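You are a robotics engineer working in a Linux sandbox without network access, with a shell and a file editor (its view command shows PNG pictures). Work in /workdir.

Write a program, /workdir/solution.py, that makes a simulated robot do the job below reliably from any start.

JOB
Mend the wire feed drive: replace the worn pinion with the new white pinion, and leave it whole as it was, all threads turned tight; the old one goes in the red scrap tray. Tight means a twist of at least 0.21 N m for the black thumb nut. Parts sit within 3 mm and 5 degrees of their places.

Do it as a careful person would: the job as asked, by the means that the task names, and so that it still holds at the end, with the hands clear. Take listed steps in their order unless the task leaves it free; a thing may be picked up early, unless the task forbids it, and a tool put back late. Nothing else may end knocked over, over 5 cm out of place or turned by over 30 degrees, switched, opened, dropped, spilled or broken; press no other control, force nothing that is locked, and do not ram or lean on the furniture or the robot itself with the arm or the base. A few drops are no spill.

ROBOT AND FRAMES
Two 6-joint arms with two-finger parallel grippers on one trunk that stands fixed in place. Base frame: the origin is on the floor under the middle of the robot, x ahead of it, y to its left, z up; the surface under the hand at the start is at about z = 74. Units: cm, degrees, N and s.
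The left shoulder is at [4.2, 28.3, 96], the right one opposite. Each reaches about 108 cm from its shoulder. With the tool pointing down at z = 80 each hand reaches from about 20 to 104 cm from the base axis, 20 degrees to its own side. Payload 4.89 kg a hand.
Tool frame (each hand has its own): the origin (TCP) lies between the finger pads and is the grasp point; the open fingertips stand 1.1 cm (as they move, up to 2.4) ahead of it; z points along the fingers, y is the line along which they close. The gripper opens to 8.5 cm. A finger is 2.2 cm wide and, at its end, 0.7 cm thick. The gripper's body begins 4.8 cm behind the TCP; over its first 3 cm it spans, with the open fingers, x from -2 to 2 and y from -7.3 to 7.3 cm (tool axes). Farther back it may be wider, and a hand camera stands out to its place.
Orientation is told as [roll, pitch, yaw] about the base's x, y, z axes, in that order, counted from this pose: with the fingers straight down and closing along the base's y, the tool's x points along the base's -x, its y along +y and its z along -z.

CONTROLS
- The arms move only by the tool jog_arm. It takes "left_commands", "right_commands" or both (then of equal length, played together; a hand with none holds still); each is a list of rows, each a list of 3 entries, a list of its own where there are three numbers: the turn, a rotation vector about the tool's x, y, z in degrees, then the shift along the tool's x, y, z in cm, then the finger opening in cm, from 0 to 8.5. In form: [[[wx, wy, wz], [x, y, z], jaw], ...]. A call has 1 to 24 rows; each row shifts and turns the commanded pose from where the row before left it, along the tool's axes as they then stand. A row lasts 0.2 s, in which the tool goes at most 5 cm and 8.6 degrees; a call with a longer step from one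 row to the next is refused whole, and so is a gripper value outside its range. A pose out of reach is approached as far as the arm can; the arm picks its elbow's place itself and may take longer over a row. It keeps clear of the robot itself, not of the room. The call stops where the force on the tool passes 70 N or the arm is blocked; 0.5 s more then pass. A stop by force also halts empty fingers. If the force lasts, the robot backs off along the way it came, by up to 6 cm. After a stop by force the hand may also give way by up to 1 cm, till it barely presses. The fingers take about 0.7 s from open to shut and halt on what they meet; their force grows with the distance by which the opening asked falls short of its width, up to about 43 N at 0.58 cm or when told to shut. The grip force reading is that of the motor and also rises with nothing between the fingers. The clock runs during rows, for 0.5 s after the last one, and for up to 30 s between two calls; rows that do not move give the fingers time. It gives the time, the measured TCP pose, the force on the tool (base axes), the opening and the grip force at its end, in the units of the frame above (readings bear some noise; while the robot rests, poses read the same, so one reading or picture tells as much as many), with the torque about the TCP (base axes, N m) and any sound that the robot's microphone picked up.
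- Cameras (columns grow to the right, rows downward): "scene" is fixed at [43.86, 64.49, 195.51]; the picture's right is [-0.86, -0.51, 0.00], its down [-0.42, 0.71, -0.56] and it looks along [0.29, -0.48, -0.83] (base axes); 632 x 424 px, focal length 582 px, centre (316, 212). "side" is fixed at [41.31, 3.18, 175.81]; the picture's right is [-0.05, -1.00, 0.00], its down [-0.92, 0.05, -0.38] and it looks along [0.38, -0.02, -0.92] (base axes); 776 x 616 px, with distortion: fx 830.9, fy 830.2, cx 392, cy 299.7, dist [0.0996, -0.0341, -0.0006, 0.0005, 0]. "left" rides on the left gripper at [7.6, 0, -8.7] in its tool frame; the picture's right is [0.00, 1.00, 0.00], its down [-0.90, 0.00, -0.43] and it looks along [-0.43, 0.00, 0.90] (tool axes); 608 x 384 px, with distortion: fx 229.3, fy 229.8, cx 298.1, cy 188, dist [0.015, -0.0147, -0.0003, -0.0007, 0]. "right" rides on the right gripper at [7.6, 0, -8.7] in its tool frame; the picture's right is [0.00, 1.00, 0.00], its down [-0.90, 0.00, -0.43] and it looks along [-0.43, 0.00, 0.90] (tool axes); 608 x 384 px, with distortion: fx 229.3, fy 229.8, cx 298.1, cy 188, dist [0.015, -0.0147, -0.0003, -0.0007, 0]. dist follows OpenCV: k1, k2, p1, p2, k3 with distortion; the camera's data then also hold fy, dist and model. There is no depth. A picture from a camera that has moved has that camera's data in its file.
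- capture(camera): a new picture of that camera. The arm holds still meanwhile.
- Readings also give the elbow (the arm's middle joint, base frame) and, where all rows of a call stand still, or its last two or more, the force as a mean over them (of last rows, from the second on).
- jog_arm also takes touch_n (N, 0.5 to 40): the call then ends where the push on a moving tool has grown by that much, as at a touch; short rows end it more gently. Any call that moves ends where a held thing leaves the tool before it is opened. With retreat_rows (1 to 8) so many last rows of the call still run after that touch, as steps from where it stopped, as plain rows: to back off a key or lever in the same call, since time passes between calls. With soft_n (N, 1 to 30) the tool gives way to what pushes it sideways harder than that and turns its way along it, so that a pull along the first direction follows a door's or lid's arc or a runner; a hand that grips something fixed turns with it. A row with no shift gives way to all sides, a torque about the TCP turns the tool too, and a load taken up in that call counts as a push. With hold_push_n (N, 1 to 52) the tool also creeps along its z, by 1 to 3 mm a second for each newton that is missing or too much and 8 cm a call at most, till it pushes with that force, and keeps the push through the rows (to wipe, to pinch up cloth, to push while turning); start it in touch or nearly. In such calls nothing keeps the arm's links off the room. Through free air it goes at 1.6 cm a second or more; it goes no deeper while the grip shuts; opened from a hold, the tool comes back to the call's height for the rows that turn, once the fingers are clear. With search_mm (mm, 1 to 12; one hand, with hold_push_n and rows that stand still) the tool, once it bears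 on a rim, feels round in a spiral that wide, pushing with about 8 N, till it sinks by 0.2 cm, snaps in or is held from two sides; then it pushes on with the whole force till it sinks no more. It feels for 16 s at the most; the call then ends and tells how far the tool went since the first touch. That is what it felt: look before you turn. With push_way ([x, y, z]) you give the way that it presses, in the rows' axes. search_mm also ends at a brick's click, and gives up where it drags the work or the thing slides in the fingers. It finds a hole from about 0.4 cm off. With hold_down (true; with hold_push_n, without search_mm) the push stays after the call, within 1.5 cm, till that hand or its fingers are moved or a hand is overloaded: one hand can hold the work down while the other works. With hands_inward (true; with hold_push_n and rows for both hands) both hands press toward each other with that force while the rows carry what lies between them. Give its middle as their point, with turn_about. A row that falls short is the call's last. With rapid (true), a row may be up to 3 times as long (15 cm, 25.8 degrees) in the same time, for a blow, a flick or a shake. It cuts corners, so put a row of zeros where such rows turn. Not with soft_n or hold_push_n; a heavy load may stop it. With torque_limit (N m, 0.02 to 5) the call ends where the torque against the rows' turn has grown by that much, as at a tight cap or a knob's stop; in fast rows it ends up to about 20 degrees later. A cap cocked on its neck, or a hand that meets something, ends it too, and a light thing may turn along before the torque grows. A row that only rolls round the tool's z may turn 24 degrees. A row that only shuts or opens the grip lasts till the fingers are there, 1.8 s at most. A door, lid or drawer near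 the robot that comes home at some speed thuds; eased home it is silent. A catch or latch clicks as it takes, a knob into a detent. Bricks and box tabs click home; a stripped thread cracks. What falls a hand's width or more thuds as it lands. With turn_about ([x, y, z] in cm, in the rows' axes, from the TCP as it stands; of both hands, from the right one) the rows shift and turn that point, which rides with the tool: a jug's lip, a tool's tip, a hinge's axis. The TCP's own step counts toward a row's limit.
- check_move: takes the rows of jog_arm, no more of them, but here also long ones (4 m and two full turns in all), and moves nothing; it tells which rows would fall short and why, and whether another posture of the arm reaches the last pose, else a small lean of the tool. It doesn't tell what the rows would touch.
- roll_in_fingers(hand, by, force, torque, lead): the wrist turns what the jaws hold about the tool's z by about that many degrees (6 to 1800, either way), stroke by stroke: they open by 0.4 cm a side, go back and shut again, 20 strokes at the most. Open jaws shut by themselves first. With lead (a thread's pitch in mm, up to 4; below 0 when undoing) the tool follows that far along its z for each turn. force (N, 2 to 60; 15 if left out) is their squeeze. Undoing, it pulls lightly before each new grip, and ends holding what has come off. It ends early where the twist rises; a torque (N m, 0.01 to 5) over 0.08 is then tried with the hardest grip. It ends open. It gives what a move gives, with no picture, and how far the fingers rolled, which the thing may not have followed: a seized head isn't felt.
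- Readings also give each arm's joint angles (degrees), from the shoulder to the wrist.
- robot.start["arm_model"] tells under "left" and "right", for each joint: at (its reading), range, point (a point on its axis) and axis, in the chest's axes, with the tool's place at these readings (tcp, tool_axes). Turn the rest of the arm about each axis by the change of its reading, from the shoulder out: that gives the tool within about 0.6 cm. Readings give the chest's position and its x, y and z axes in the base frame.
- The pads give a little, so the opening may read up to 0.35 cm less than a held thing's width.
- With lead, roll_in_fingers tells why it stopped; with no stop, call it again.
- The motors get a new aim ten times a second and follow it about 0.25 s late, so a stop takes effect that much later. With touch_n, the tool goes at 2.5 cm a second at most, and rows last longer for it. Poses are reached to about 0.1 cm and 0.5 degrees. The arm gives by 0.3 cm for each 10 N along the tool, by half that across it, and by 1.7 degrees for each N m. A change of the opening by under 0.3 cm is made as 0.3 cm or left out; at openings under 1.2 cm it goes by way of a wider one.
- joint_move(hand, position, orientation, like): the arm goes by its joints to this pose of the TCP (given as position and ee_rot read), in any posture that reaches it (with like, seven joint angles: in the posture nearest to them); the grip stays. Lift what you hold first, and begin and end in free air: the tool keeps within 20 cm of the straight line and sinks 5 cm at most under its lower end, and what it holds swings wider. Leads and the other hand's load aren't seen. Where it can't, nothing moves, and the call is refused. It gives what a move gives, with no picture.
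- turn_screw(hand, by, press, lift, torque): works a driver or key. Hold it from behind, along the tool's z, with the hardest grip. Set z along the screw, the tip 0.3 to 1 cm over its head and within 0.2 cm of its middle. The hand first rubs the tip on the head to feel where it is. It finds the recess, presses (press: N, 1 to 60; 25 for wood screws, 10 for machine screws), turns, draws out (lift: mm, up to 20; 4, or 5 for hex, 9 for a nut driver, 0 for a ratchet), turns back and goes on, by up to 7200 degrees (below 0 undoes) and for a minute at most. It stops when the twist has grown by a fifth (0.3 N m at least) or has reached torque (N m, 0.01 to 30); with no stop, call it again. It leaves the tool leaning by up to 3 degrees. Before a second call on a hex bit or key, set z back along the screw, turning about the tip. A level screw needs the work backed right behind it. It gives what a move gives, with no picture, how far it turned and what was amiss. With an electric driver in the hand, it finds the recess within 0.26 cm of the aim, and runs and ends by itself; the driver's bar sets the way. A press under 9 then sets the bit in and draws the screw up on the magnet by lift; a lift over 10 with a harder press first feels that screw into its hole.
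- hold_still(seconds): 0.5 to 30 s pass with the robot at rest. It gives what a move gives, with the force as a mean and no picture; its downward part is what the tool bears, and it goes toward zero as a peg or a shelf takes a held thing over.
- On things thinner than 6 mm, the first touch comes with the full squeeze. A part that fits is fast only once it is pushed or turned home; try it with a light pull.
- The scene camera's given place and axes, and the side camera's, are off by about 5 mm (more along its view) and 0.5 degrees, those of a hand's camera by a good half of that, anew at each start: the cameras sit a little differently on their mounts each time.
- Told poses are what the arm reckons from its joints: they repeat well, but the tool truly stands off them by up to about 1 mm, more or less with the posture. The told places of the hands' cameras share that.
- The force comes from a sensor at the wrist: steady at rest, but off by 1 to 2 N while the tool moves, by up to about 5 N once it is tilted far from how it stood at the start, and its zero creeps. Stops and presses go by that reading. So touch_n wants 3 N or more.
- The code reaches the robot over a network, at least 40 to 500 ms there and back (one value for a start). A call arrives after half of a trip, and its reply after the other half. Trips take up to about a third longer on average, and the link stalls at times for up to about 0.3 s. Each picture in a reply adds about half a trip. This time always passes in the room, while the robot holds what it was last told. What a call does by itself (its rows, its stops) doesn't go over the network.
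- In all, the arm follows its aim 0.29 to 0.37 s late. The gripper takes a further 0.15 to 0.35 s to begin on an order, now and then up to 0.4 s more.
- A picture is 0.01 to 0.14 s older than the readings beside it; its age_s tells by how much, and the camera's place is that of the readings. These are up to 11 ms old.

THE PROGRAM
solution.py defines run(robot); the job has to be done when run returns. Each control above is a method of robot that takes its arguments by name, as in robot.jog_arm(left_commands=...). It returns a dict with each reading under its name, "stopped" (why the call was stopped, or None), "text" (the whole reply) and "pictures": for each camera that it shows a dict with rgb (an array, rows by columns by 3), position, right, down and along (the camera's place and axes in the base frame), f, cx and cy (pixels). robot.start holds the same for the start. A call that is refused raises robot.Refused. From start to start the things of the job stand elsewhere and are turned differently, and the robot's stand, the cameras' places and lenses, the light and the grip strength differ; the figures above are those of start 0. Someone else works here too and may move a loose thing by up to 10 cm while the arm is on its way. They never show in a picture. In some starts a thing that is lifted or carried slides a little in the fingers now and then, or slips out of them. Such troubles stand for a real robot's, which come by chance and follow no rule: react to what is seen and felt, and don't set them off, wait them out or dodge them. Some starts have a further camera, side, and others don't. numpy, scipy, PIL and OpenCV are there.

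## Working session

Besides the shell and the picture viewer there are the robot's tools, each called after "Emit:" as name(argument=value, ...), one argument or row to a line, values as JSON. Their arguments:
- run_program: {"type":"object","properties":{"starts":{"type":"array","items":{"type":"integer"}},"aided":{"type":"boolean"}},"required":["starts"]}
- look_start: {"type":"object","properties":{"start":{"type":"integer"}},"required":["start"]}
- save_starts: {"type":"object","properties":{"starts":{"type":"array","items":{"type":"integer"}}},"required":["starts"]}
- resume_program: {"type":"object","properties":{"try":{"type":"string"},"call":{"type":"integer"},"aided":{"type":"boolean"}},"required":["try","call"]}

Start 0 reads:
time: 0.0
left_position: [51.26, 22.64, 109.88]
left_ee_rot: [0.0, -0.1, 0.0]
left_force: [0.0, 0.0, 0.0]
left_wrist_torque: [0.0, 0.0, 0.0]
left_grip_width: 8.51
left_grasp_force: 0.1
left_joint angles: [7.4, -2.2, 0.0, 98.6, 96.5, 90.0, 7.3]
left_elbow: [4.29, 41.5, 138.52]
right_position: [61.97, -22.94, 104.93]
right_ee_rot: [-0.1, 0.1, 0.1]
right_force: [0.0, 0.0, 0.0]
right_wrist_torque: [0.0, 0.0, 0.0]
right_grip_width: 8.51
right_grasp_force: 0.0
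right_joint angles: [5.7, 12.7, 0.0, 89.6, 102.2, 90.0, 5.7]
right_elbow: [15.21, -40.39, 137.49]
chest position: [-0.0, 0.01, 96.01]
chest axes: [[1.0, -0.0002, 0.0], [0.0002, 1.0, 0.0], [0.0, 0.0, 1.0]]
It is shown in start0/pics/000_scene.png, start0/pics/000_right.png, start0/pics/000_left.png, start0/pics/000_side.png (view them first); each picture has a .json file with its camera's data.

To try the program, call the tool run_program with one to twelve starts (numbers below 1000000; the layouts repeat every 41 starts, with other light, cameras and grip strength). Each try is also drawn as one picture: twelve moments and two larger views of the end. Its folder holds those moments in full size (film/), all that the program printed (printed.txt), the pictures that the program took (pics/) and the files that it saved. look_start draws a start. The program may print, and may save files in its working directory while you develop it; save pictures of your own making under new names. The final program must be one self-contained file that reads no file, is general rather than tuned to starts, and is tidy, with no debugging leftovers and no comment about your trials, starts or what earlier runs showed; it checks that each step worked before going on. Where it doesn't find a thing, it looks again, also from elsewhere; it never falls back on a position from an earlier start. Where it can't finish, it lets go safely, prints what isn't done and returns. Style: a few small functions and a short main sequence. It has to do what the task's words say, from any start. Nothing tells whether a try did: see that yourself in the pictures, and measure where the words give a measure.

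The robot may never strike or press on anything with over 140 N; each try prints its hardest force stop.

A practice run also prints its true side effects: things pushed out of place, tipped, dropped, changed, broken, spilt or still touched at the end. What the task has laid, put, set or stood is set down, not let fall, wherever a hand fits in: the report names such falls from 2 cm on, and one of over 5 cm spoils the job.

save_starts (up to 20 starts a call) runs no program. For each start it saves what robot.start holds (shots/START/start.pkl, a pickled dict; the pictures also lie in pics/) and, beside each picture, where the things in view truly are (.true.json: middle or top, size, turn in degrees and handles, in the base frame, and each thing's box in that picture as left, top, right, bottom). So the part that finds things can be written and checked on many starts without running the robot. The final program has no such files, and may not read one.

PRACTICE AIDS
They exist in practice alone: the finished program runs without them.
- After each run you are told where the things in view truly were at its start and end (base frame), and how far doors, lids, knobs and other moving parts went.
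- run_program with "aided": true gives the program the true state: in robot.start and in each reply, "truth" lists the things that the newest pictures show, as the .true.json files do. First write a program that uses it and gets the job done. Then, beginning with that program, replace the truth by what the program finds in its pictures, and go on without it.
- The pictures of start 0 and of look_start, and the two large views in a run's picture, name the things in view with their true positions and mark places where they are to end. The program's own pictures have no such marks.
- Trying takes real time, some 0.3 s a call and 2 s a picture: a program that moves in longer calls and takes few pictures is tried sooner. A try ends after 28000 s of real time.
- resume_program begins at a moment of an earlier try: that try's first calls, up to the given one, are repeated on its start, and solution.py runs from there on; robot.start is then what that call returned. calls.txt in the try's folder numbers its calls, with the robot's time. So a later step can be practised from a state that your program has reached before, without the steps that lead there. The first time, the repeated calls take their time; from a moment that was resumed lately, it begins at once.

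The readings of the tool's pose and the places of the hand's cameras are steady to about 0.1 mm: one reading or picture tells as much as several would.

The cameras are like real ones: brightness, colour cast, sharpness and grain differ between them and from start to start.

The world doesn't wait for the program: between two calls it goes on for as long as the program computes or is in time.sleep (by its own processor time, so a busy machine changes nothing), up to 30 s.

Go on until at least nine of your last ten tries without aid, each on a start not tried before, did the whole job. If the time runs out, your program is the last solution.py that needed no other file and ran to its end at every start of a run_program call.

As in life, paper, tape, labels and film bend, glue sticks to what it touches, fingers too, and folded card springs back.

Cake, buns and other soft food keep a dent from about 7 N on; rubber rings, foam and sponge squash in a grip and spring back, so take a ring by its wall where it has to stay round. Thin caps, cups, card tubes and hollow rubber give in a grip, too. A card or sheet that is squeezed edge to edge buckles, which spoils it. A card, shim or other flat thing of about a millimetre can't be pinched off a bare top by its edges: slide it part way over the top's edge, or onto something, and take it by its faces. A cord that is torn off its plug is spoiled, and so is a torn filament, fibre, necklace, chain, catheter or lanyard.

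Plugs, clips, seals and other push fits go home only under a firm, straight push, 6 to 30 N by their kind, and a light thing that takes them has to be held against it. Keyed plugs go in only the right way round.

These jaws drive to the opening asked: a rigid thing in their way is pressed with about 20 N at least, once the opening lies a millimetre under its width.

```bash
cd /workdir; ls -laR . | head -50; cat start0/pics/*.json; nproc; free -g; python3 -V
```

```text
.:
total 16
drwxr-xr-x  4 agent agent 4096 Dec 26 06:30 .
drwxr-xr-x 22 root  root  4096 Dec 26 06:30 ..
drwxr-xr-x  2 agent agent 4096 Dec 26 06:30 pics
drwxr-xr-x  3 agent agent 4096 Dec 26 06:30 start0

./pics:
total 8
drwxr-xr-x 2 agent agent 4096 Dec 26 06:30 .
drwxr-xr-x 4 agent agent 4096 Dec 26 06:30 ..

./start0:
total 12
drwxr-xr-x 3 agent agent 4096 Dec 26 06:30 .
drwxr-xr-x 4 agent agent 4096 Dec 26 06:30 ..
drwxr-xr-x 2 agent agent 4096 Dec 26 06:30 pics

./start0/pics:
total 1592
drwxr-xr-x 2 agent agent   4096 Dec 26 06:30 .
drwxr-xr-x 3 agent agent   4096 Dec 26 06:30 ..
-rw-r--r-- 1 agent agent    274 Jan  1  1970 000_left.json
-rw-r--r-- 1 agent agent 250150 Jan  1  1970 000_left.png
-rw-r--r-- 1 agent agent    274 Jan  1  1970 000_right.json
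-rw-r--r-- 1 agent agent 273044 Jan  1  1970 000_right.png
-rw-r--r-- 1 agent agent    197 Jan  1  1970 000_scene.json
-rw-r--r-- 1 agent agent 432035 Jan  1  1970 000_scene.png
-rw-r--r-- 1 agent agent    275 Jan  1  1970 000_side.json
-rw-r--r-- 1 agent agent 640463 Jan  1  1970 000_side.png
{"position": [43.69, 22.68, 118.63], "right": [0.0008, 1.0, -0.0014], "down": [0.9017, -0.0001, 0.4324], "along": [0.4324, -0.0015, -0.9017], "f": 229.3, "cx": 298.1, "cy": 188.0, "fy": 229.8, "dist": [0.015, -0.0147, -0.0003, -0.0007, 0], "model": "radial", "age_s": 0.028}{"position": [54.33, -22.91, 113.59], "right": [-0.0012, 1.0, -0.0023], "down": [0.9028, 0.002, 0.4301], "along": [0.4301, -0.0016, -0.9028], "f": 229.3, "cx": 298.1, "cy": 188.0, "fy": 229.8, "dist": [0.015, -0.0147, -0.0003, -0.0007, 0], "model": "radial", "age_s": 0.041}{"position": [43.86, 64.49, 195.51], "right": [-0.8587, -0.5124, 0.0], "down": [-0.4234, 0.7094, -0.5635], "along": [0.2887, -0.4838, -0.8261], "f": 582.5, "cx": 316.0, "cy": 212.0, "age_s": 0.018}{"position": [41.31, 3.18, 175.81], "right": [-0.0491, -0.9988, 0.0], "down": [-0.9233, 0.0454, -0.3813], "along": [0.3808, -0.0187, -0.9245], "f": 830.9, "cx": 392.0, "cy": 299.7, "fy": 830.2, "dist": [0.0996, -0.0341, -0.0006, 0.0005, 0], "model": "radial", "age_s": 0.019}2
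               total        used        free      shared  buff/cache   available
Mem:               3           0           3           0           0           3
Swap:              0           0           0
Python 3.13.15
```

View /workdir/start0/pics/000_scene.png

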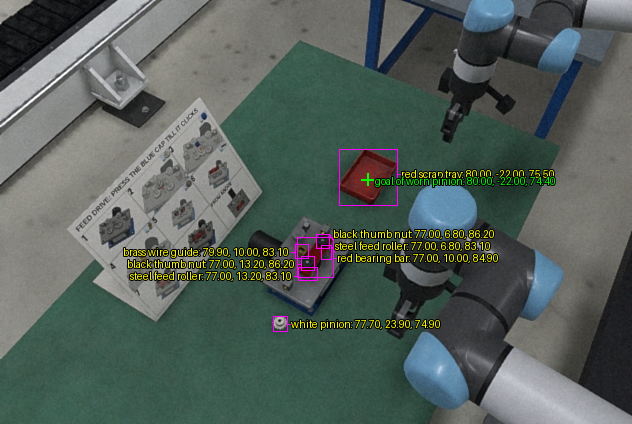

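View /workdir/start0/pics/000_side.png

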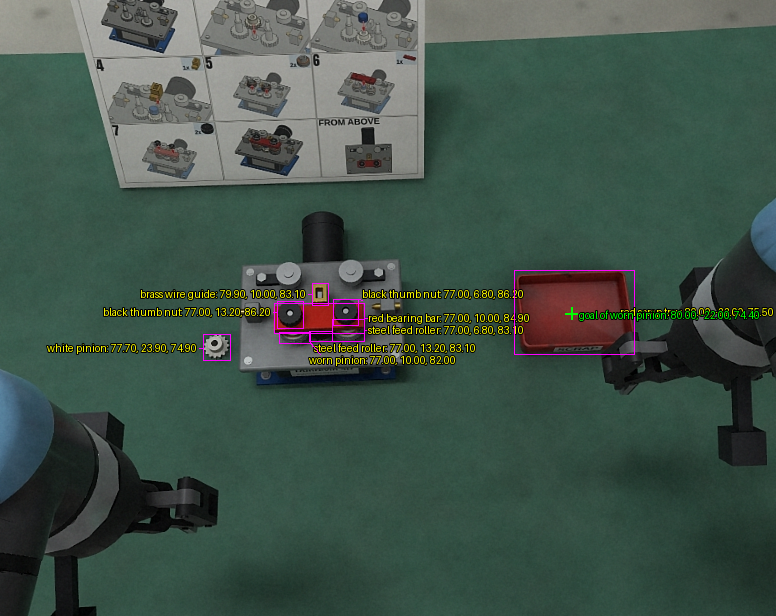

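View /workdir/start0/pics/000_left.png

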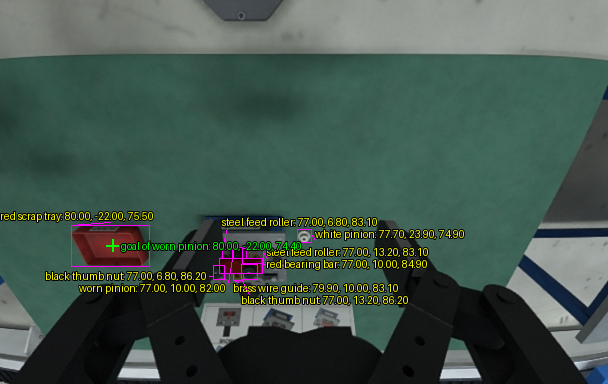

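View /workdir/start0/pics/000_right.png

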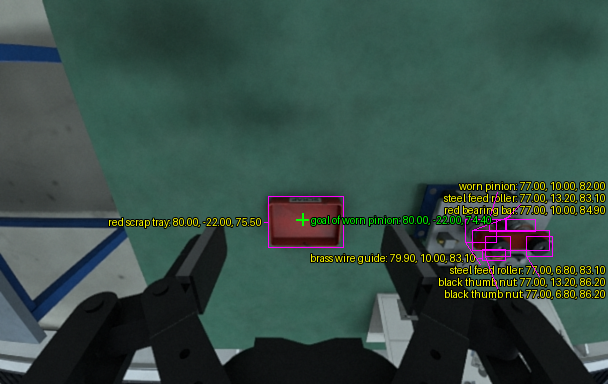

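Emit:
save_starts(
  starts=[0,1,2,3,4,5,6,7,8,9,10,11,12,13,14,15,16,17,18,19],
)

```text
shots/0: start.pkl, pics/000_scene.true.json, pics/000_right.true.json, pics/000_left.true.json, pics/000_side.true.json
shots/1: start.pkl, pics/000_scene.true.json, pics/000_right.true.json, pics/000_left.true.json, pics/000_side.true.json
shots/2: start.pkl, pics/000_scene.true.json, pics/000_right.true.json, pics/000_left.true.json, pics/000_side.true.json
shots/3: start.pkl, pics/000_scene.true.json, pics/000_right.true.json, pics/000_left.true.json, pics/000_side.true.json
shots/4: start.pkl, pics/000_scene.true.json, pics/000_right.true.json, pics/000_left.true.json, pics/000_side.true.json
shots/5: start.pkl, pics/000_scene.true.json, pics/000_right.true.json, pics/000_left.true.json, pics/000_side.true.json
shots/6: start.pkl, pics/000_scene.true.json, pics/000_right.true.json, pics/000_left.true.json, pics/000_side.true.json
shots/7: start.pkl, pics/000_scene.true.json, pics/000_right.true.json, pics/000_left.true.json, pics/000_side.true.json
shots/8: start.pkl, pics/000_scene.true.json, pics/000_right.true.json, pics/000_left.true.json, pics/000_side.true.json
shots/9: start.pkl, pics/000_scene.true.json, pics/000_right.true.json, pics/000_left.true.json, pics/000_side.true.json
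shots/10: start.pkl, pics/000_scene.true.json, pics/000_right.true.json, pics/000_left.true.json, pics/000_side.true.json
shots/11: start.pkl, pics/000_scene.true.json, pics/000_right.true.json, pics/000_left.true.json, pics/000_side.true.json
shots/12: start.pkl, pics/000_scene.true.json, pics/000_right.true.json, pics/000_left.true.json, pics/000_side.true.json
shots/13: start.pkl, pics/000_scene.true.json, pics/000_right.true.json, pics/000_left.true.json, pics/000_side.true.json
shots/14: start.pkl, pics/000_scene.true.json, pics/000_right.true.json, pics/000_left.true.json, pics/000_side.true.json
shots/15: start.pkl, pics/000_scene.true.json, pics/000_right.true.json, pics/000_left.true.json, pics/000_side.true.json
shots/16: start.pkl, pics/000_scene.true.json, pics/000_right.true.json, pics/000_left.true.json, pics/000_side.true.json
shots/17: start.pkl, pics/000_scene.true.json, pics/000_right.true.json, pics/000_left.true.json, pics/000_side.true.json
shots/18: start.pkl, pics/000_scene.true.json, pics/000_right.true.json, pics/000_left.true.json, pics/000_side.true.json
shots/19: start.pkl, pics/000_scene.true.json, pics/000_right.true.json, pics/000_left.true.json, pics/000_side.true.json
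```

```bash
cd /workdir; ls shots/*/pics | head -60; cat shots/0/pics/000_side.true.json; python3 -c "
import pickle
d=pickle.load(open('shots/0/start.pkl','rb'))
for k,v in d.items():
    if k!='pictures': print(k,v)
for k,v in d['pictures'].items(): print(k,{a:(b if a!='rgb' else b.shape) for a,b in v.items()})
"; pip list 2>/dev/null; which gcc g++ cc
```

```text
shots/0/pics:
000_left.json
000_left.png
000_left.true.json
000_right.json
000_right.png
000_right.true.json
000_scene.json
000_scene.png
000_scene.true.json
000_side.json
000_side.png
000_side.true.json

shots/1/pics:
000_left.json
000_left.png
000_left.true.json
000_right.json
000_right.png
000_right.true.json
000_scene.json
000_scene.png
000_scene.true.json
000_side.json
000_side.png
000_side.true.json

shots/10/pics:
000_left.json
000_left.png
000_left.true.json
000_right.json
000_right.png
000_right.true.json
000_scene.json
000_scene.png
000_scene.true.json
000_side.json
000_side.png
000_side.true.json

shots/11/pics:
000_left.json
000_left.png
000_left.true.json
000_right.json
000_right.png
000_right.true.json
000_scene.json
000_scene.png
000_scene.true.json
000_side.json
000_side.png
000_side.true.json

shots/12/pics:
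000_left.json
000_left.png
000_left.true.json
{"time_s": 0.0, "things": [{"name": "white pinion", "centre": [77.7, 23.9, 74.9], "size": [3.0, 3.0, 1.9], "yaw": 141.0, "tilt": 0, "foot_top_z": [74.0, 75.9], "box": [203, 334, 230, 360]}, {"name": "brass wire guide", "centre": [79.9, 10.0, 83.1], "size": [1.8, 3.5, 2.3], "yaw": -90.0, "tilt": 0, "foot_top_z": [82.0, 84.3], "box": [312, 283, 328, 305]}, {"name": "red bearing bar", "centre": [77.0, 10.0, 84.9], "size": [10.4, 3.0, 1.0], "yaw": -90.0, "tilt": 0, "foot_top_z": [84.4, 85.4], "box": [274, 303, 364, 333]}, {"name": "steel feed roller", "centre": [77.0, 13.2, 83.1], "size": [4.0, 3.8, 2.4], "yaw": -90.0, "tilt": 0, "foot_top_z": [81.9, 84.3], "box": [279, 332, 310, 343]}, {"name": "steel feed roller", "centre": [77.0, 6.8, 83.1], "size": [4.0, 3.8, 2.4], "yaw": -90.0, "tilt": 0, "foot_top_z": [81.9, 84.3], "box": [332, 319, 364, 341]}, {"name": "black thumb nut", "centre": [77.0, 13.2, 86.2], "size": [2.8, 2.7, 1.6], "yaw": -90.0, "tilt": 0, "foot_top_z": [85.4, 87.0], "box": [277, 301, 303, 328]}, {"name": "black thumb nut", "centre": [77.0, 6.8, 86.2], "size": [2.8, 2.7, 1.6], "yaw": -90.0, "tilt": 0, "foot_top_z": [85.4, 87.0], "box": [333, 299, 358, 325]}, {"name": "worn pinion", "centre": [77.0, 10.0, 82.0], "size": [3.0, 3.0, 1.9], "yaw": -90.0, "tilt": 0, "foot_top_z": [81.1, 83.0], "box": [309, 331, 332, 341]}, {"name": "scrap", "top": [80.0, -22.0, 74.4], "size": [13.4, 9.4], "yaw": -90.0}, {"name": "red scrap tray", "centre": [80.0, -22.0, 75.5], "size": [14.0, 10.0, 3.0], "yaw": -90.0, "tilt": 0, "foot_top_z": [74.0, 77.0], "box": [514, 270, 634, 354]}]}stopped None
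text time: 0.0
left_position: [51.26, 22.64, 109.88]
left_ee_rot: [0.0, -0.1, 0.0]
left_force: [0.0, 0.0, 0.0]
left_wrist_torque: [0.0, 0.0, 0.0]
left_grip_width: 8.51
left_grasp_force: 0.1
left_joint angles: [7.4, -2.2, 0.0, 98.6, 96.5, 90.0, 7.3]
left_elbow: [4.29, 41.5, 138.52]
right_position: [61.97, -22.94, 104.93]
right_ee_rot: [-0.1, 0.1, 0.1]
right_force: [0.0, 0.0, 0.0]
right_wrist_torque: [0.0, 0.0, 0.0]
right_grip_width: 8.51
right_grasp_force: 0.0
right_joint angles: [5.7, 12.7, 0.0, 89.6, 102.2, 90.0, 5.7]
right_elbow: [15.21, -40.39, 137.49]
chest position: [-0.0, 0.01, 96.01]
chest axes: [[1.0, -0.0002, 0.0], [0.0002, 1.0, 0.0], [0.0, 0.0, 1.0]]
time 0.0
left_position [51.26, 22.64, 109.88]
left_ee_rot [0.0, -0.1, 0.0]
left_force [0.0, 0.0, 0.0]
left_wrist_torque [0.0, 0.0, 0.0]
left_grip_width 8.51
left_grasp_force 0.1
left_joint angles [7.4, -2.2, 0.0, 98.6, 96.5, 90.0, 7.3]
left_elbow [4.29, 41.5, 138.52]
right_position [61.97, -22.94, 104.93]
right_ee_rot [-0.1, 0.1, 0.1]
right_force [0.0, 0.0, 0.0]
right_wrist_torque [0.0, 0.0, 0.0]
right_grip_width 8.51
right_grasp_force 0.0
right_joint angles [5.7, 12.7, 0.0, 89.6, 102.2, 90.0, 5.7]
right_elbow [15.21, -40.39, 137.49]
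chest position [-0.0, 0.01, 96.01]
chest axes [[1.0, -0.0002, 0.0], [0.0002, 1.0, 0.0], [0.0, 0.0, 1.0]]
arm_model {'left': {'at': [7.37, -2.18, 0.0, 98.6, 96.49, 90.01, 7.34], 'range': [[-170.0, 170.0], [-95.0, 112.0], [0.0, 0.0], [2.0, 164.0], [-66.0, 273.0], [-170.0, 170.0], [-175.0, 175.0]], 'point': [[6.0, 42.0, 0.0], [4.23, 28.31, 0.0], [4.23, 28.31, 0.0], [4.31, 41.51, 42.47], [42.94, 36.52, 38.08], [41.31, 23.92, 38.08], [51.24, 22.64, 28.09]], 'axis': [[0.0, 0.0, -1.0], [0.1283, 0.9917, 0.0], [0.0, 0.0, 0.0], [0.1283, 0.9917, 0.0], [-0.1283, -0.9917, 0.0], [0.9917, -0.1283, 0.0011], [-0.0011, 0.0, 1.0]], 'slides': [False, False, False, False, False, False, False], 'tcp': [51.26, 22.64, 13.89], 'tool_axes': [[-1.0, 0.0005, -0.0011], [0.0005, 1.0, 0.0], [0.0011, 0.0, -1.0]]}, 'right': {'at': [5.74, 12.67, 0.0, 89.57, 102.15, 90.04, 5.66], 'range': [[-170.0, 170.0], [-95.0, 112.0], [0.0, 0.0], [2.0, 164.0], [-66.0, 273.0], [-170.0, 170.0], [-175.0, 175.0]], 'point': [[6.0, -42.0, 0.0], [4.62, -28.27, 0.0], [4.62, -28.27, 0.0], [15.21, -40.37, 41.46], [53.32, -36.54, 33.15], [52.05, -23.9, 33.15], [61.99, -22.91, 23.14]], 'axis': [[0.0, 0.0, 1.0], [-0.1001, 0.995, 0.0], [0.0, 0.0, 0.0], [-0.1001, 0.995, 0.0], [0.1001, -0.995, 0.0], [-0.995, -0.1001, 0.0016], [-0.0015, -0.0009, -1.0]], 'slides': [False, False, False, False, False, False, False], 'tcp': [61.96, -22.92, 8.93], 'tool_axes': [[-1.0, -0.0015, 0.0015], [-0.0015, 1.0, -0.0009], [-0.0015, -0.0009, -1.0]]}}
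scene {'position': array([ 43.86,  64.49, 195.51]), 'right': array([-0.8587, -0.5124,  0.    ]), 'down': array([-0.4234,  0.7094, -0.5635]), 'along': array([ 0.2887, -0.4838, -0.8261]), 'f': 582.5, 'cx': 316.0, 'cy': 212.0, 'age_s': 0.018, 'rgb': (424, 632, 3)}
right {'position': array([ 54.33, -22.91, 113.59]), 'right': array([-0.0012,  1.    , -0.0023]), 'down': array([0.9028, 0.002 , 0.4301]), 'along': array([ 0.4301, -0.0016, -0.9028]), 'f': 229.3, 'cx': 298.1, 'cy': 188.0, 'fy': 229.8, 'dist': array([ 0.015 , -0.0147, -0.0003, -0.0007,  0.    ]), 'model': 'radial', 'age_s': 0.041, 'rgb': (384, 608, 3)}
left {'position': array([ 43.69,  22.68, 118.63]), 'right': array([ 8.0e-04,  1.0e+00, -1.4e-03]), 'down': array([ 9.017e-01, -1.000e-04,  4.324e-01]), 'along': array([ 0.4324, -0.0015, -0.9017]), 'f': 229.3, 'cx': 298.1, 'cy': 188.0, 'fy': 229.8, 'dist': array([ 0.015 , -0.0147, -0.0003, -0.0007,  0.    ]), 'model': 'radial', 'age_s': 0.028, 'rgb': (384, 608, 3)}
side {'position': array([ 41.31,   3.18, 175.81]), 'right': array([-0.0491, -0.9988,  0.    ]), 'down': array([-0.9233,  0.0454, -0.3813]), 'along': array([ 0.3808, -0.0187, -0.9245]), 'f': 830.9, 'cx': 392.0, 'cy': 299.7, 'fy': 830.2, 'dist': array([ 0.0996, -0.0341, -0.0006,  0.0005,  0.    ]), 'model': 'radial', 'age_s': 0.019, 'rgb': (616, 776, 3)}which: no gcc in (/usr/local/sbin:/usr/local/bin:/usr/sbin:/usr/bin:/sbin:/bin)
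which: no g++ in (/usr/local/sbin:/usr/local/bin:/usr/sbin:/usr/bin:/sbin:/bin)
which: no cc in (/usr/local/sbin:/usr/local/bin:/usr/sbin:/usr/bin:/sbin:/bin)
```

Emit:
save_starts(
  starts=[20,21,22,23,24,25,26,27,28,29,30,31,32,33,34,35,36,37,38,39],
)

```text
shots/20: start.pkl, pics/000_scene.true.json, pics/000_right.true.json, pics/000_left.true.json, pics/000_side.true.json
shots/21: start.pkl, pics/000_scene.true.json, pics/000_right.true.json, pics/000_left.true.json, pics/000_side.true.json
shots/22: start.pkl, pics/000_scene.true.json, pics/000_right.true.json, pics/000_left.true.json, pics/000_side.true.json
shots/23: start.pkl, pics/000_scene.true.json, pics/000_right.true.json, pics/000_left.true.json, pics/000_side.true.json
shots/24: start.pkl, pics/000_scene.true.json, pics/000_right.true.json, pics/000_left.true.json, pics/000_side.true.json
shots/25: start.pkl, pics/000_scene.true.json, pics/000_right.true.json, pics/000_left.true.json, pics/000_side.true.json
shots/26: start.pkl, pics/000_scene.true.json, pics/000_right.true.json, pics/000_left.true.json, pics/000_side.true.json
shots/27: start.pkl, pics/000_scene.true.json, pics/000_right.true.json, pics/000_left.true.json, pics/000_side.true.json
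shots/28: start.pkl, pics/000_scene.true.json, pics/000_right.true.json, pics/000_left.true.json, pics/000_side.true.json
shots/29: start.pkl, pics/000_scene.true.json, pics/000_right.true.json, pics/000_left.true.json, pics/000_side.true.json
shots/30: start.pkl, pics/000_scene.true.json, pics/000_right.true.json, pics/000_left.true.json, pics/000_side.true.json
shots/31: start.pkl, pics/000_scene.true.json, pics/000_right.true.json, pics/000_left.true.json, pics/000_side.true.json
shots/32: start.pkl, pics/000_scene.true.json, pics/000_right.true.json, pics/000_left.true.json, pics/000_side.true.json
shots/33: start.pkl, pics/000_scene.true.json, pics/000_right.true.json, pics/000_left.true.json, pics/000_side.true.json
shots/34: start.pkl, pics/000_scene.true.json, pics/000_right.true.json, pics/000_left.true.json, pics/000_side.true.json
shots/35: start.pkl, pics/000_scene.true.json, pics/000_right.true.json, pics/000_left.true.json, pics/000_side.true.json
shots/36: start.pkl, pics/000_scene.true.json, pics/000_right.true.json, pics/000_left.true.json, pics/000_side.true.json
shots/37: start.pkl, pics/000_scene.true.json, pics/000_right.true.json, pics/000_left.true.json, pics/000_side.true.json
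shots/38: start.pkl, pics/000_scene.true.json, pics/000_right.true.json, pics/000_left.true.json, pics/000_side.true.json
shots/39: start.pkl, pics/000_scene.true.json, pics/000_right.true.json, pics/000_left.true.json, pics/000_side.true.json
```

```bash
cd /workdir; mkdir -p v; python3 -c "
import pickle,json,glob,os
for s in range(40):
    d=pickle.load(open(f'shots/{s}/start.pkl','rb'))
    th={}
    for f in glob.glob(f'shots/{s}/pics/*.true.json'):
        for t in json.load(open(f))['things']:
            th[(t['name'],tuple(t.get('centre',t.get('top'))))]=t
    o=[]
    for (n,c),t in sorted(th.items()):
        if n in('white pinion','red bearing bar','red scrap tray') or n not in ('brass wire guide','steel feed roller','black thumb nut','worn pinion','scrap'): o.append(f'{n[:9]} {c} {t[\"yaw\"]}')
    print(s,list(d['pictures']), d['left_position'],d['right_position'],d['chest position'],o)
"
python3 -c "
from PIL import Image
import pickle
d=pickle.load(open('shots/0/start.pkl','rb'))
im=Image.fromarray(d['pictures']['side']['rgb']); im.crop((60,0,460,400)).resize((1400,1400),Image.LANCZOS).save('v/a.png')
im=Image.fromarray(d['pictures']['scene']['rgb']); im.crop((50,80,400,350)).resize((1400,1080),Image.LANCZOS).save('v/b.png')
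"
```

```text
0 ['scene', 'right', 'left', 'side'] [51.26, 22.64, 109.88] [61.97, -22.94, 104.93] [-0.0, 0.01, 96.01] ['red beari (77.0, 10.0, 84.9) -90.0', 'red scrap (80.0, -22.0, 75.5) -90.0', 'white pin (77.7, 23.9, 74.9) 141.0']
1 ['scene', 'right', 'left', 'side'] [54.44, 13.37, 105.67] [50.96, -23.3, 106.87] [0.01, -0.01, 95.99] ['red beari (72.0, -5.0, 84.9) -90.0', 'red scrap (75.0, -37.0, 75.5) -90.0', 'white pin (77.1, 12.6, 74.9) 11.0']
2 ['scene', 'right', 'left', 'side'] [50.62, 24.07, 109.37] [53.02, -17.9, 111.58] [-0.02, -0.01, 96.0] ['red beari (82.0, 15.0, 84.9) -90.0', 'white pin (85.5, 28.5, 74.9) 126.0']
3 ['scene', 'right', 'left', 'side'] [59.25, 31.73, 113.61] [61.06, -19.38, 111.53] [-0.01, -0.01, 96.01] ['red beari (77.0, 5.0, 84.9) -90.0', 'red scrap (80.0, -27.0, 75.5) -90.0', 'white pin (71.7, 21.6, 74.9) 146.0']
4 ['scene', 'right', 'left', 'side'] [59.44, 28.39, 111.19] [62.23, -34.58, 108.43] [0.0, 0.0, 95.99] ['blue pini (72.0, 0.0, 83.6) -90.0', 'red beari (72.0, 0.0, 84.9) -90.0', 'red scrap (75.0, -32.0, 75.5) -90.0', 'white pin (72.5, 22.4, 74.9) -108.0']
5 ['scene', 'right', 'left', 'side'] [53.21, 17.67, 115.68] [63.89, -30.95, 104.69] [0.0, -0.0, 95.99] ['red beari (72.0, 0.0, 84.9) -90.0', 'red scrap (75.0, -32.0, 75.5) -90.0', 'white pin (61.1, 1.3, 74.9) -178.0']
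6 ['scene', 'right', 'left', 'side'] [51.74, 21.44, 112.75] [58.22, -23.92, 110.35] [-0.01, 0.0, 95.99] ['red beari (67.0, 5.0, 84.9) -90.0', 'red scrap (70.0, -27.0, 75.5) -90.0', 'white pin (75.6, 17.6, 74.9) 80.0']
7 ['scene', 'right', 'left', 'side'] [55.71, 27.72, 109.97] [59.03, -21.36, 106.93] [-0.0, -0.01, 96.0] ['red beari (77.0, 5.0, 84.9) -90.0', 'red scrap (80.0, -27.0, 75.5) -90.0', 'white pin (81.4, 28.0, 74.9) -44.0']
8 ['scene', 'right', 'left', 'side'] [53.31, 26.21, 111.93] [54.71, -11.92, 114.27] [-0.0, -0.01, 96.01] ['red beari (72.0, 10.0, 84.9) -90.0', 'white pin (53.2, 22.5, 74.9) 72.0']
9 ['scene', 'right', 'left', 'side'] [54.07, 14.82, 105.78] [50.79, -23.62, 113.83] [0.0, -0.0, 95.99] ['blue pini (82.0, 0.0, 83.6) -90.0', 'red beari (82.0, 0.0, 84.9) -90.0', 'white pin (71.1, -1.4, 74.9) 168.0']
10 ['scene', 'right', 'left', 'side'] [48.92, 34.06, 115.27] [53.65, -16.29, 115.61] [-0.01, 0.02, 96.02] ['red beari (87.0, 15.0, 84.9) -90.0', 'white pin (77.3, 31.3, 74.9) 67.0']
11 ['scene', 'right', 'left', 'side'] [53.17, 17.62, 114.7] [69.93, -38.4, 105.05] [0.0, -0.0, 96.0] ['red beari (77.0, 0.0, 84.9) -90.0', 'red scrap (80.0, -32.0, 75.5) -90.0', 'white pin (87.1, 18.1, 74.9) -36.0']
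12 ['scene', 'right', 'left', 'side'] [54.69, 22.92, 115.23] [57.47, -24.36, 109.14] [-0.02, 0.01, 96.01] ['red beari (72.0, 5.0, 84.9) -90.0', 'red scrap (75.0, -27.0, 75.5) -90.0', 'white pin (74.7, 22.4, 74.9) -94.0']
13 ['scene', 'right', 'left', 'side'] [53.51, 16.7, 108.62] [62.42, -29.11, 110.7] [-0.01, -0.01, 96.02] ['red beari (77.0, 0.0, 84.9) -90.0', 'red scrap (80.0, -32.0, 75.5) -90.0', 'white pin (88.6, 14.4, 74.9) 110.0']
14 ['scene', 'right', 'left', 'side'] [61.09, 27.55, 114.12] [59.38, -28.77, 115.35] [0.01, -0.01, 96.01] ['red beari (72.0, 0.0, 84.9) -90.0', 'red scrap (75.0, -32.0, 75.5) -90.0', 'white pin (68.4, 14.3, 74.9) 178.0']
15 ['scene', 'right', 'left', 'side'] [52.64, 19.22, 115.54] [58.69, -18.7, 105.34] [-0.0, 0.01, 96.0] ['red beari (72.0, 10.0, 84.9) -90.0', 'red scrap (75.0, -22.0, 75.5) -90.0', 'white pin (78.5, -4.5, 74.9) -49.0']
16 ['scene', 'right', 'left', 'side'] [53.06, 18.0, 107.29] [52.4, -19.83, 110.5] [-0.01, 0.02, 96.01] ['blue pini (82.0, 5.0, 83.6) -90.0', 'red beari (82.0, 5.0, 84.9) -90.0', 'white pin (71.8, 9.2, 74.9) -124.0']
17 ['scene', 'right', 'left', 'side'] [52.03, 32.0, 108.86] [59.14, -14.45, 108.02] [-0.0, 0.01, 96.0] ['red beari (67.0, 10.0, 84.9) -90.0', 'red scrap (70.0, -22.0, 75.5) -90.0', 'white pin (62.1, 35.7, 74.9) -162.0']
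18 ['scene', 'right', 'left', 'side'] [60.8, 29.31, 112.37] [52.28, -20.06, 112.36] [-0.01, 0.01, 96.0] ['red beari (82.0, 10.0, 84.9) -90.0', 'white pin (89.6, 36.4, 74.9) 41.0']
19 ['scene', 'right', 'left', 'side'] [53.54, 28.42, 110.82] [61.25, -21.47, 109.92] [0.02, 0.01, 96.01] ['red beari (77.0, 15.0, 84.9) -90.0', 'red scrap (80.0, -17.0, 75.5) -90.0', 'white pin (86.6, 31.8, 74.9) -11.0']
20 ['scene', 'right', 'left', 'side'] [56.13, 24.28, 109.58] [62.01, -27.82, 111.09] [0.0, -0.01, 96.01] ['red beari (72.0, 5.0, 84.9) -90.0', 'red scrap (75.0, -27.0, 75.5) -90.0', 'white pin (67.8, 32.8, 74.9) 103.0']
21 ['scene', 'right', 'left', 'side'] [48.59, 36.43, 105.67] [55.18, -9.81, 105.17] [0.01, -0.0, 96.0] ['red beari (67.0, 15.0, 84.9) -90.0', 'red scrap (70.0, -17.0, 75.5) -90.0', 'white pin (69.0, 28.6, 74.9) -62.0']
22 ['scene', 'right', 'left', 'side'] [63.32, 42.45, 114.45] [52.32, -20.09, 105.58] [0.0, -0.0, 96.0] ['red beari (67.0, 10.0, 84.9) -90.0', 'red scrap (70.0, -22.0, 75.5) -90.0', 'white pin (66.6, 27.9, 74.9) 136.0']
23 ['scene', 'right', 'left', 'side'] [67.38, 29.27, 107.59] [56.28, -24.61, 107.09] [-0.0, 0.01, 95.97] ['red beari (82.0, 0.0, 84.9) -90.0', 'red scrap (85.0, -32.0, 75.5) -90.0', 'white pin (89.8, 25.9, 74.9) -119.0']
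24 ['scene', 'right', 'left', 'side'] [52.77, 19.11, 110.01] [60.31, -31.41, 114.24] [-0.0, -0.0, 96.01] ['red beari (82.0, 0.0, 84.9) -90.0', 'white pin (86.7, 14.6, 74.9) -147.0']
25 ['scene', 'right', 'left', 'side'] [51.84, 21.34, 108.87] [54.34, -13.43, 110.93] [-0.0, -0.02, 96.01] ['red beari (77.0, 15.0, 84.9) -90.0', 'red scrap (80.0, -17.0, 75.5) -90.0', 'white pin (79.1, -1.4, 74.9) 23.0']
26 ['scene', 'right', 'left', 'side'] [57.5, 32.43, 115.19] [63.26, -19.36, 105.34] [0.01, -0.0, 96.01] ['blue pini (72.0, 5.0, 83.6) -90.0', 'red beari (72.0, 5.0, 84.9) -90.0', 'red scrap (75.0, -27.0, 75.5) -90.0', 'white pin (65.4, 25.0, 74.9) -176.0']
27 ['scene', 'right', 'left', 'side'] [55.53, 24.06, 105.91] [64.13, -29.87, 108.98] [0.0, 0.01, 95.99] ['red beari (77.0, 0.0, 84.9) -90.0', 'red scrap (80.0, -32.0, 75.5) -90.0', 'white pin (83.0, 21.5, 74.9) 179.0']
28 ['scene', 'right', 'left', 'side'] [68.78, 36.81, 107.69] [67.36, -24.17, 105.05] [-0.02, -0.0, 96.0] ['red beari (87.0, 15.0, 84.9) -90.0', 'red scrap (90.0, -17.0, 75.5) -90.0', 'white pin (81.4, 0.2, 74.9) -83.0']
29 ['scene', 'right', 'left', 'side'] [60.87, 34.65, 104.71] [53.67, -16.21, 109.49] [-0.0, 0.01, 96.0] ['red beari (87.0, 10.0, 84.9) -90.0', 'white pin (74.0, 7.4, 74.9) -51.0']
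30 ['scene', 'right', 'left', 'side'] [52.28, 37.12, 115.64] [60.91, -17.77, 110.58] [0.01, -0.0, 96.01] ['red beari (77.0, 15.0, 84.9) -90.0', 'red scrap (80.0, -17.0, 75.5) -90.0', 'white pin (58.9, 18.7, 74.9) -154.0']
31 ['scene', 'right', 'left', 'side'] [52.58, 34.02, 106.62] [63.71, -24.59, 105.01] [-0.02, 0.0, 96.0] ['red beari (77.0, 10.0, 84.9) -90.0', 'red scrap (80.0, -22.0, 75.5) -90.0', 'white pin (68.9, 23.3, 74.9) -49.0']
32 ['scene', 'right', 'left', 'side'] [52.75, 18.99, 115.51] [62.53, -23.17, 105.81] [0.0, 0.01, 95.98] ['red beari (77.0, 5.0, 84.9) -90.0', 'red scrap (80.0, -27.0, 75.5) -90.0', 'white pin (85.6, 22.7, 74.9) -14.0']
33 ['scene', 'right', 'left', 'side'] [48.84, 39.01, 105.78] [54.37, -13.67, 113.33] [-0.0, -0.0, 96.01] ['blue pini (77.0, 25.0, 83.6) -90.0', 'red beari (77.0, 25.0, 84.9) -90.0', 'white pin (69.6, 25.7, 74.9) -98.0']
34 ['scene', 'right', 'left', 'side'] [52.62, 19.22, 114.46] [55.08, -27.47, 107.8] [0.01, 0.01, 95.99] ['red beari (67.0, 5.0, 84.9) -90.0', 'red scrap (70.0, -27.0, 75.5) -90.0', 'white pin (68.5, 18.8, 74.9) -121.0']
35 ['scene', 'right', 'left', 'side'] [49.94, 25.41, 114.01] [54.84, -11.78, 105.32] [0.0, -0.0, 96.0] ['red beari (82.0, 15.0, 84.9) -90.0', 'red scrap (85.0, -17.0, 75.5) -90.0', 'white pin (79.3, 34.7, 74.9) -155.0']
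36 ['scene', 'right', 'left', 'side'] [51.16, 22.85, 110.31] [64.06, -27.88, 107.2] [-0.01, 0.01, 95.98] ['red beari (87.0, 10.0, 84.9) -90.0', 'red scrap (90.0, -22.0, 75.5) -90.0', 'white pin (84.9, 28.6, 74.9) 118.0']
37 ['scene', 'right', 'left', 'side'] [61.71, 29.41, 114.34] [65.81, -26.82, 108.68] [-0.01, -0.0, 95.98] ['red beari (72.0, 0.0, 84.9) -90.0', 'red scrap (75.0, -32.0, 75.5) -90.0', 'white pin (70.3, 18.1, 74.9) -68.0']
38 ['scene', 'right', 'left', 'side'] [61.28, 32.65, 112.97] [60.55, -28.46, 108.46] [-0.01, -0.01, 96.0] ['red beari (72.0, 5.0, 84.9) -90.0', 'red scrap (75.0, -27.0, 75.5) -90.0', 'white pin (61.7, 17.7, 74.9) -142.0']
39 ['scene', 'right', 'left', 'side'] [50.5, 24.2, 111.65] [53.1, -30.29, 113.61] [0.01, 0.01, 96.0] ['red beari (77.0, 0.0, 84.9) -90.0', 'white pin (80.2, 13.1, 74.9) 166.0']
```

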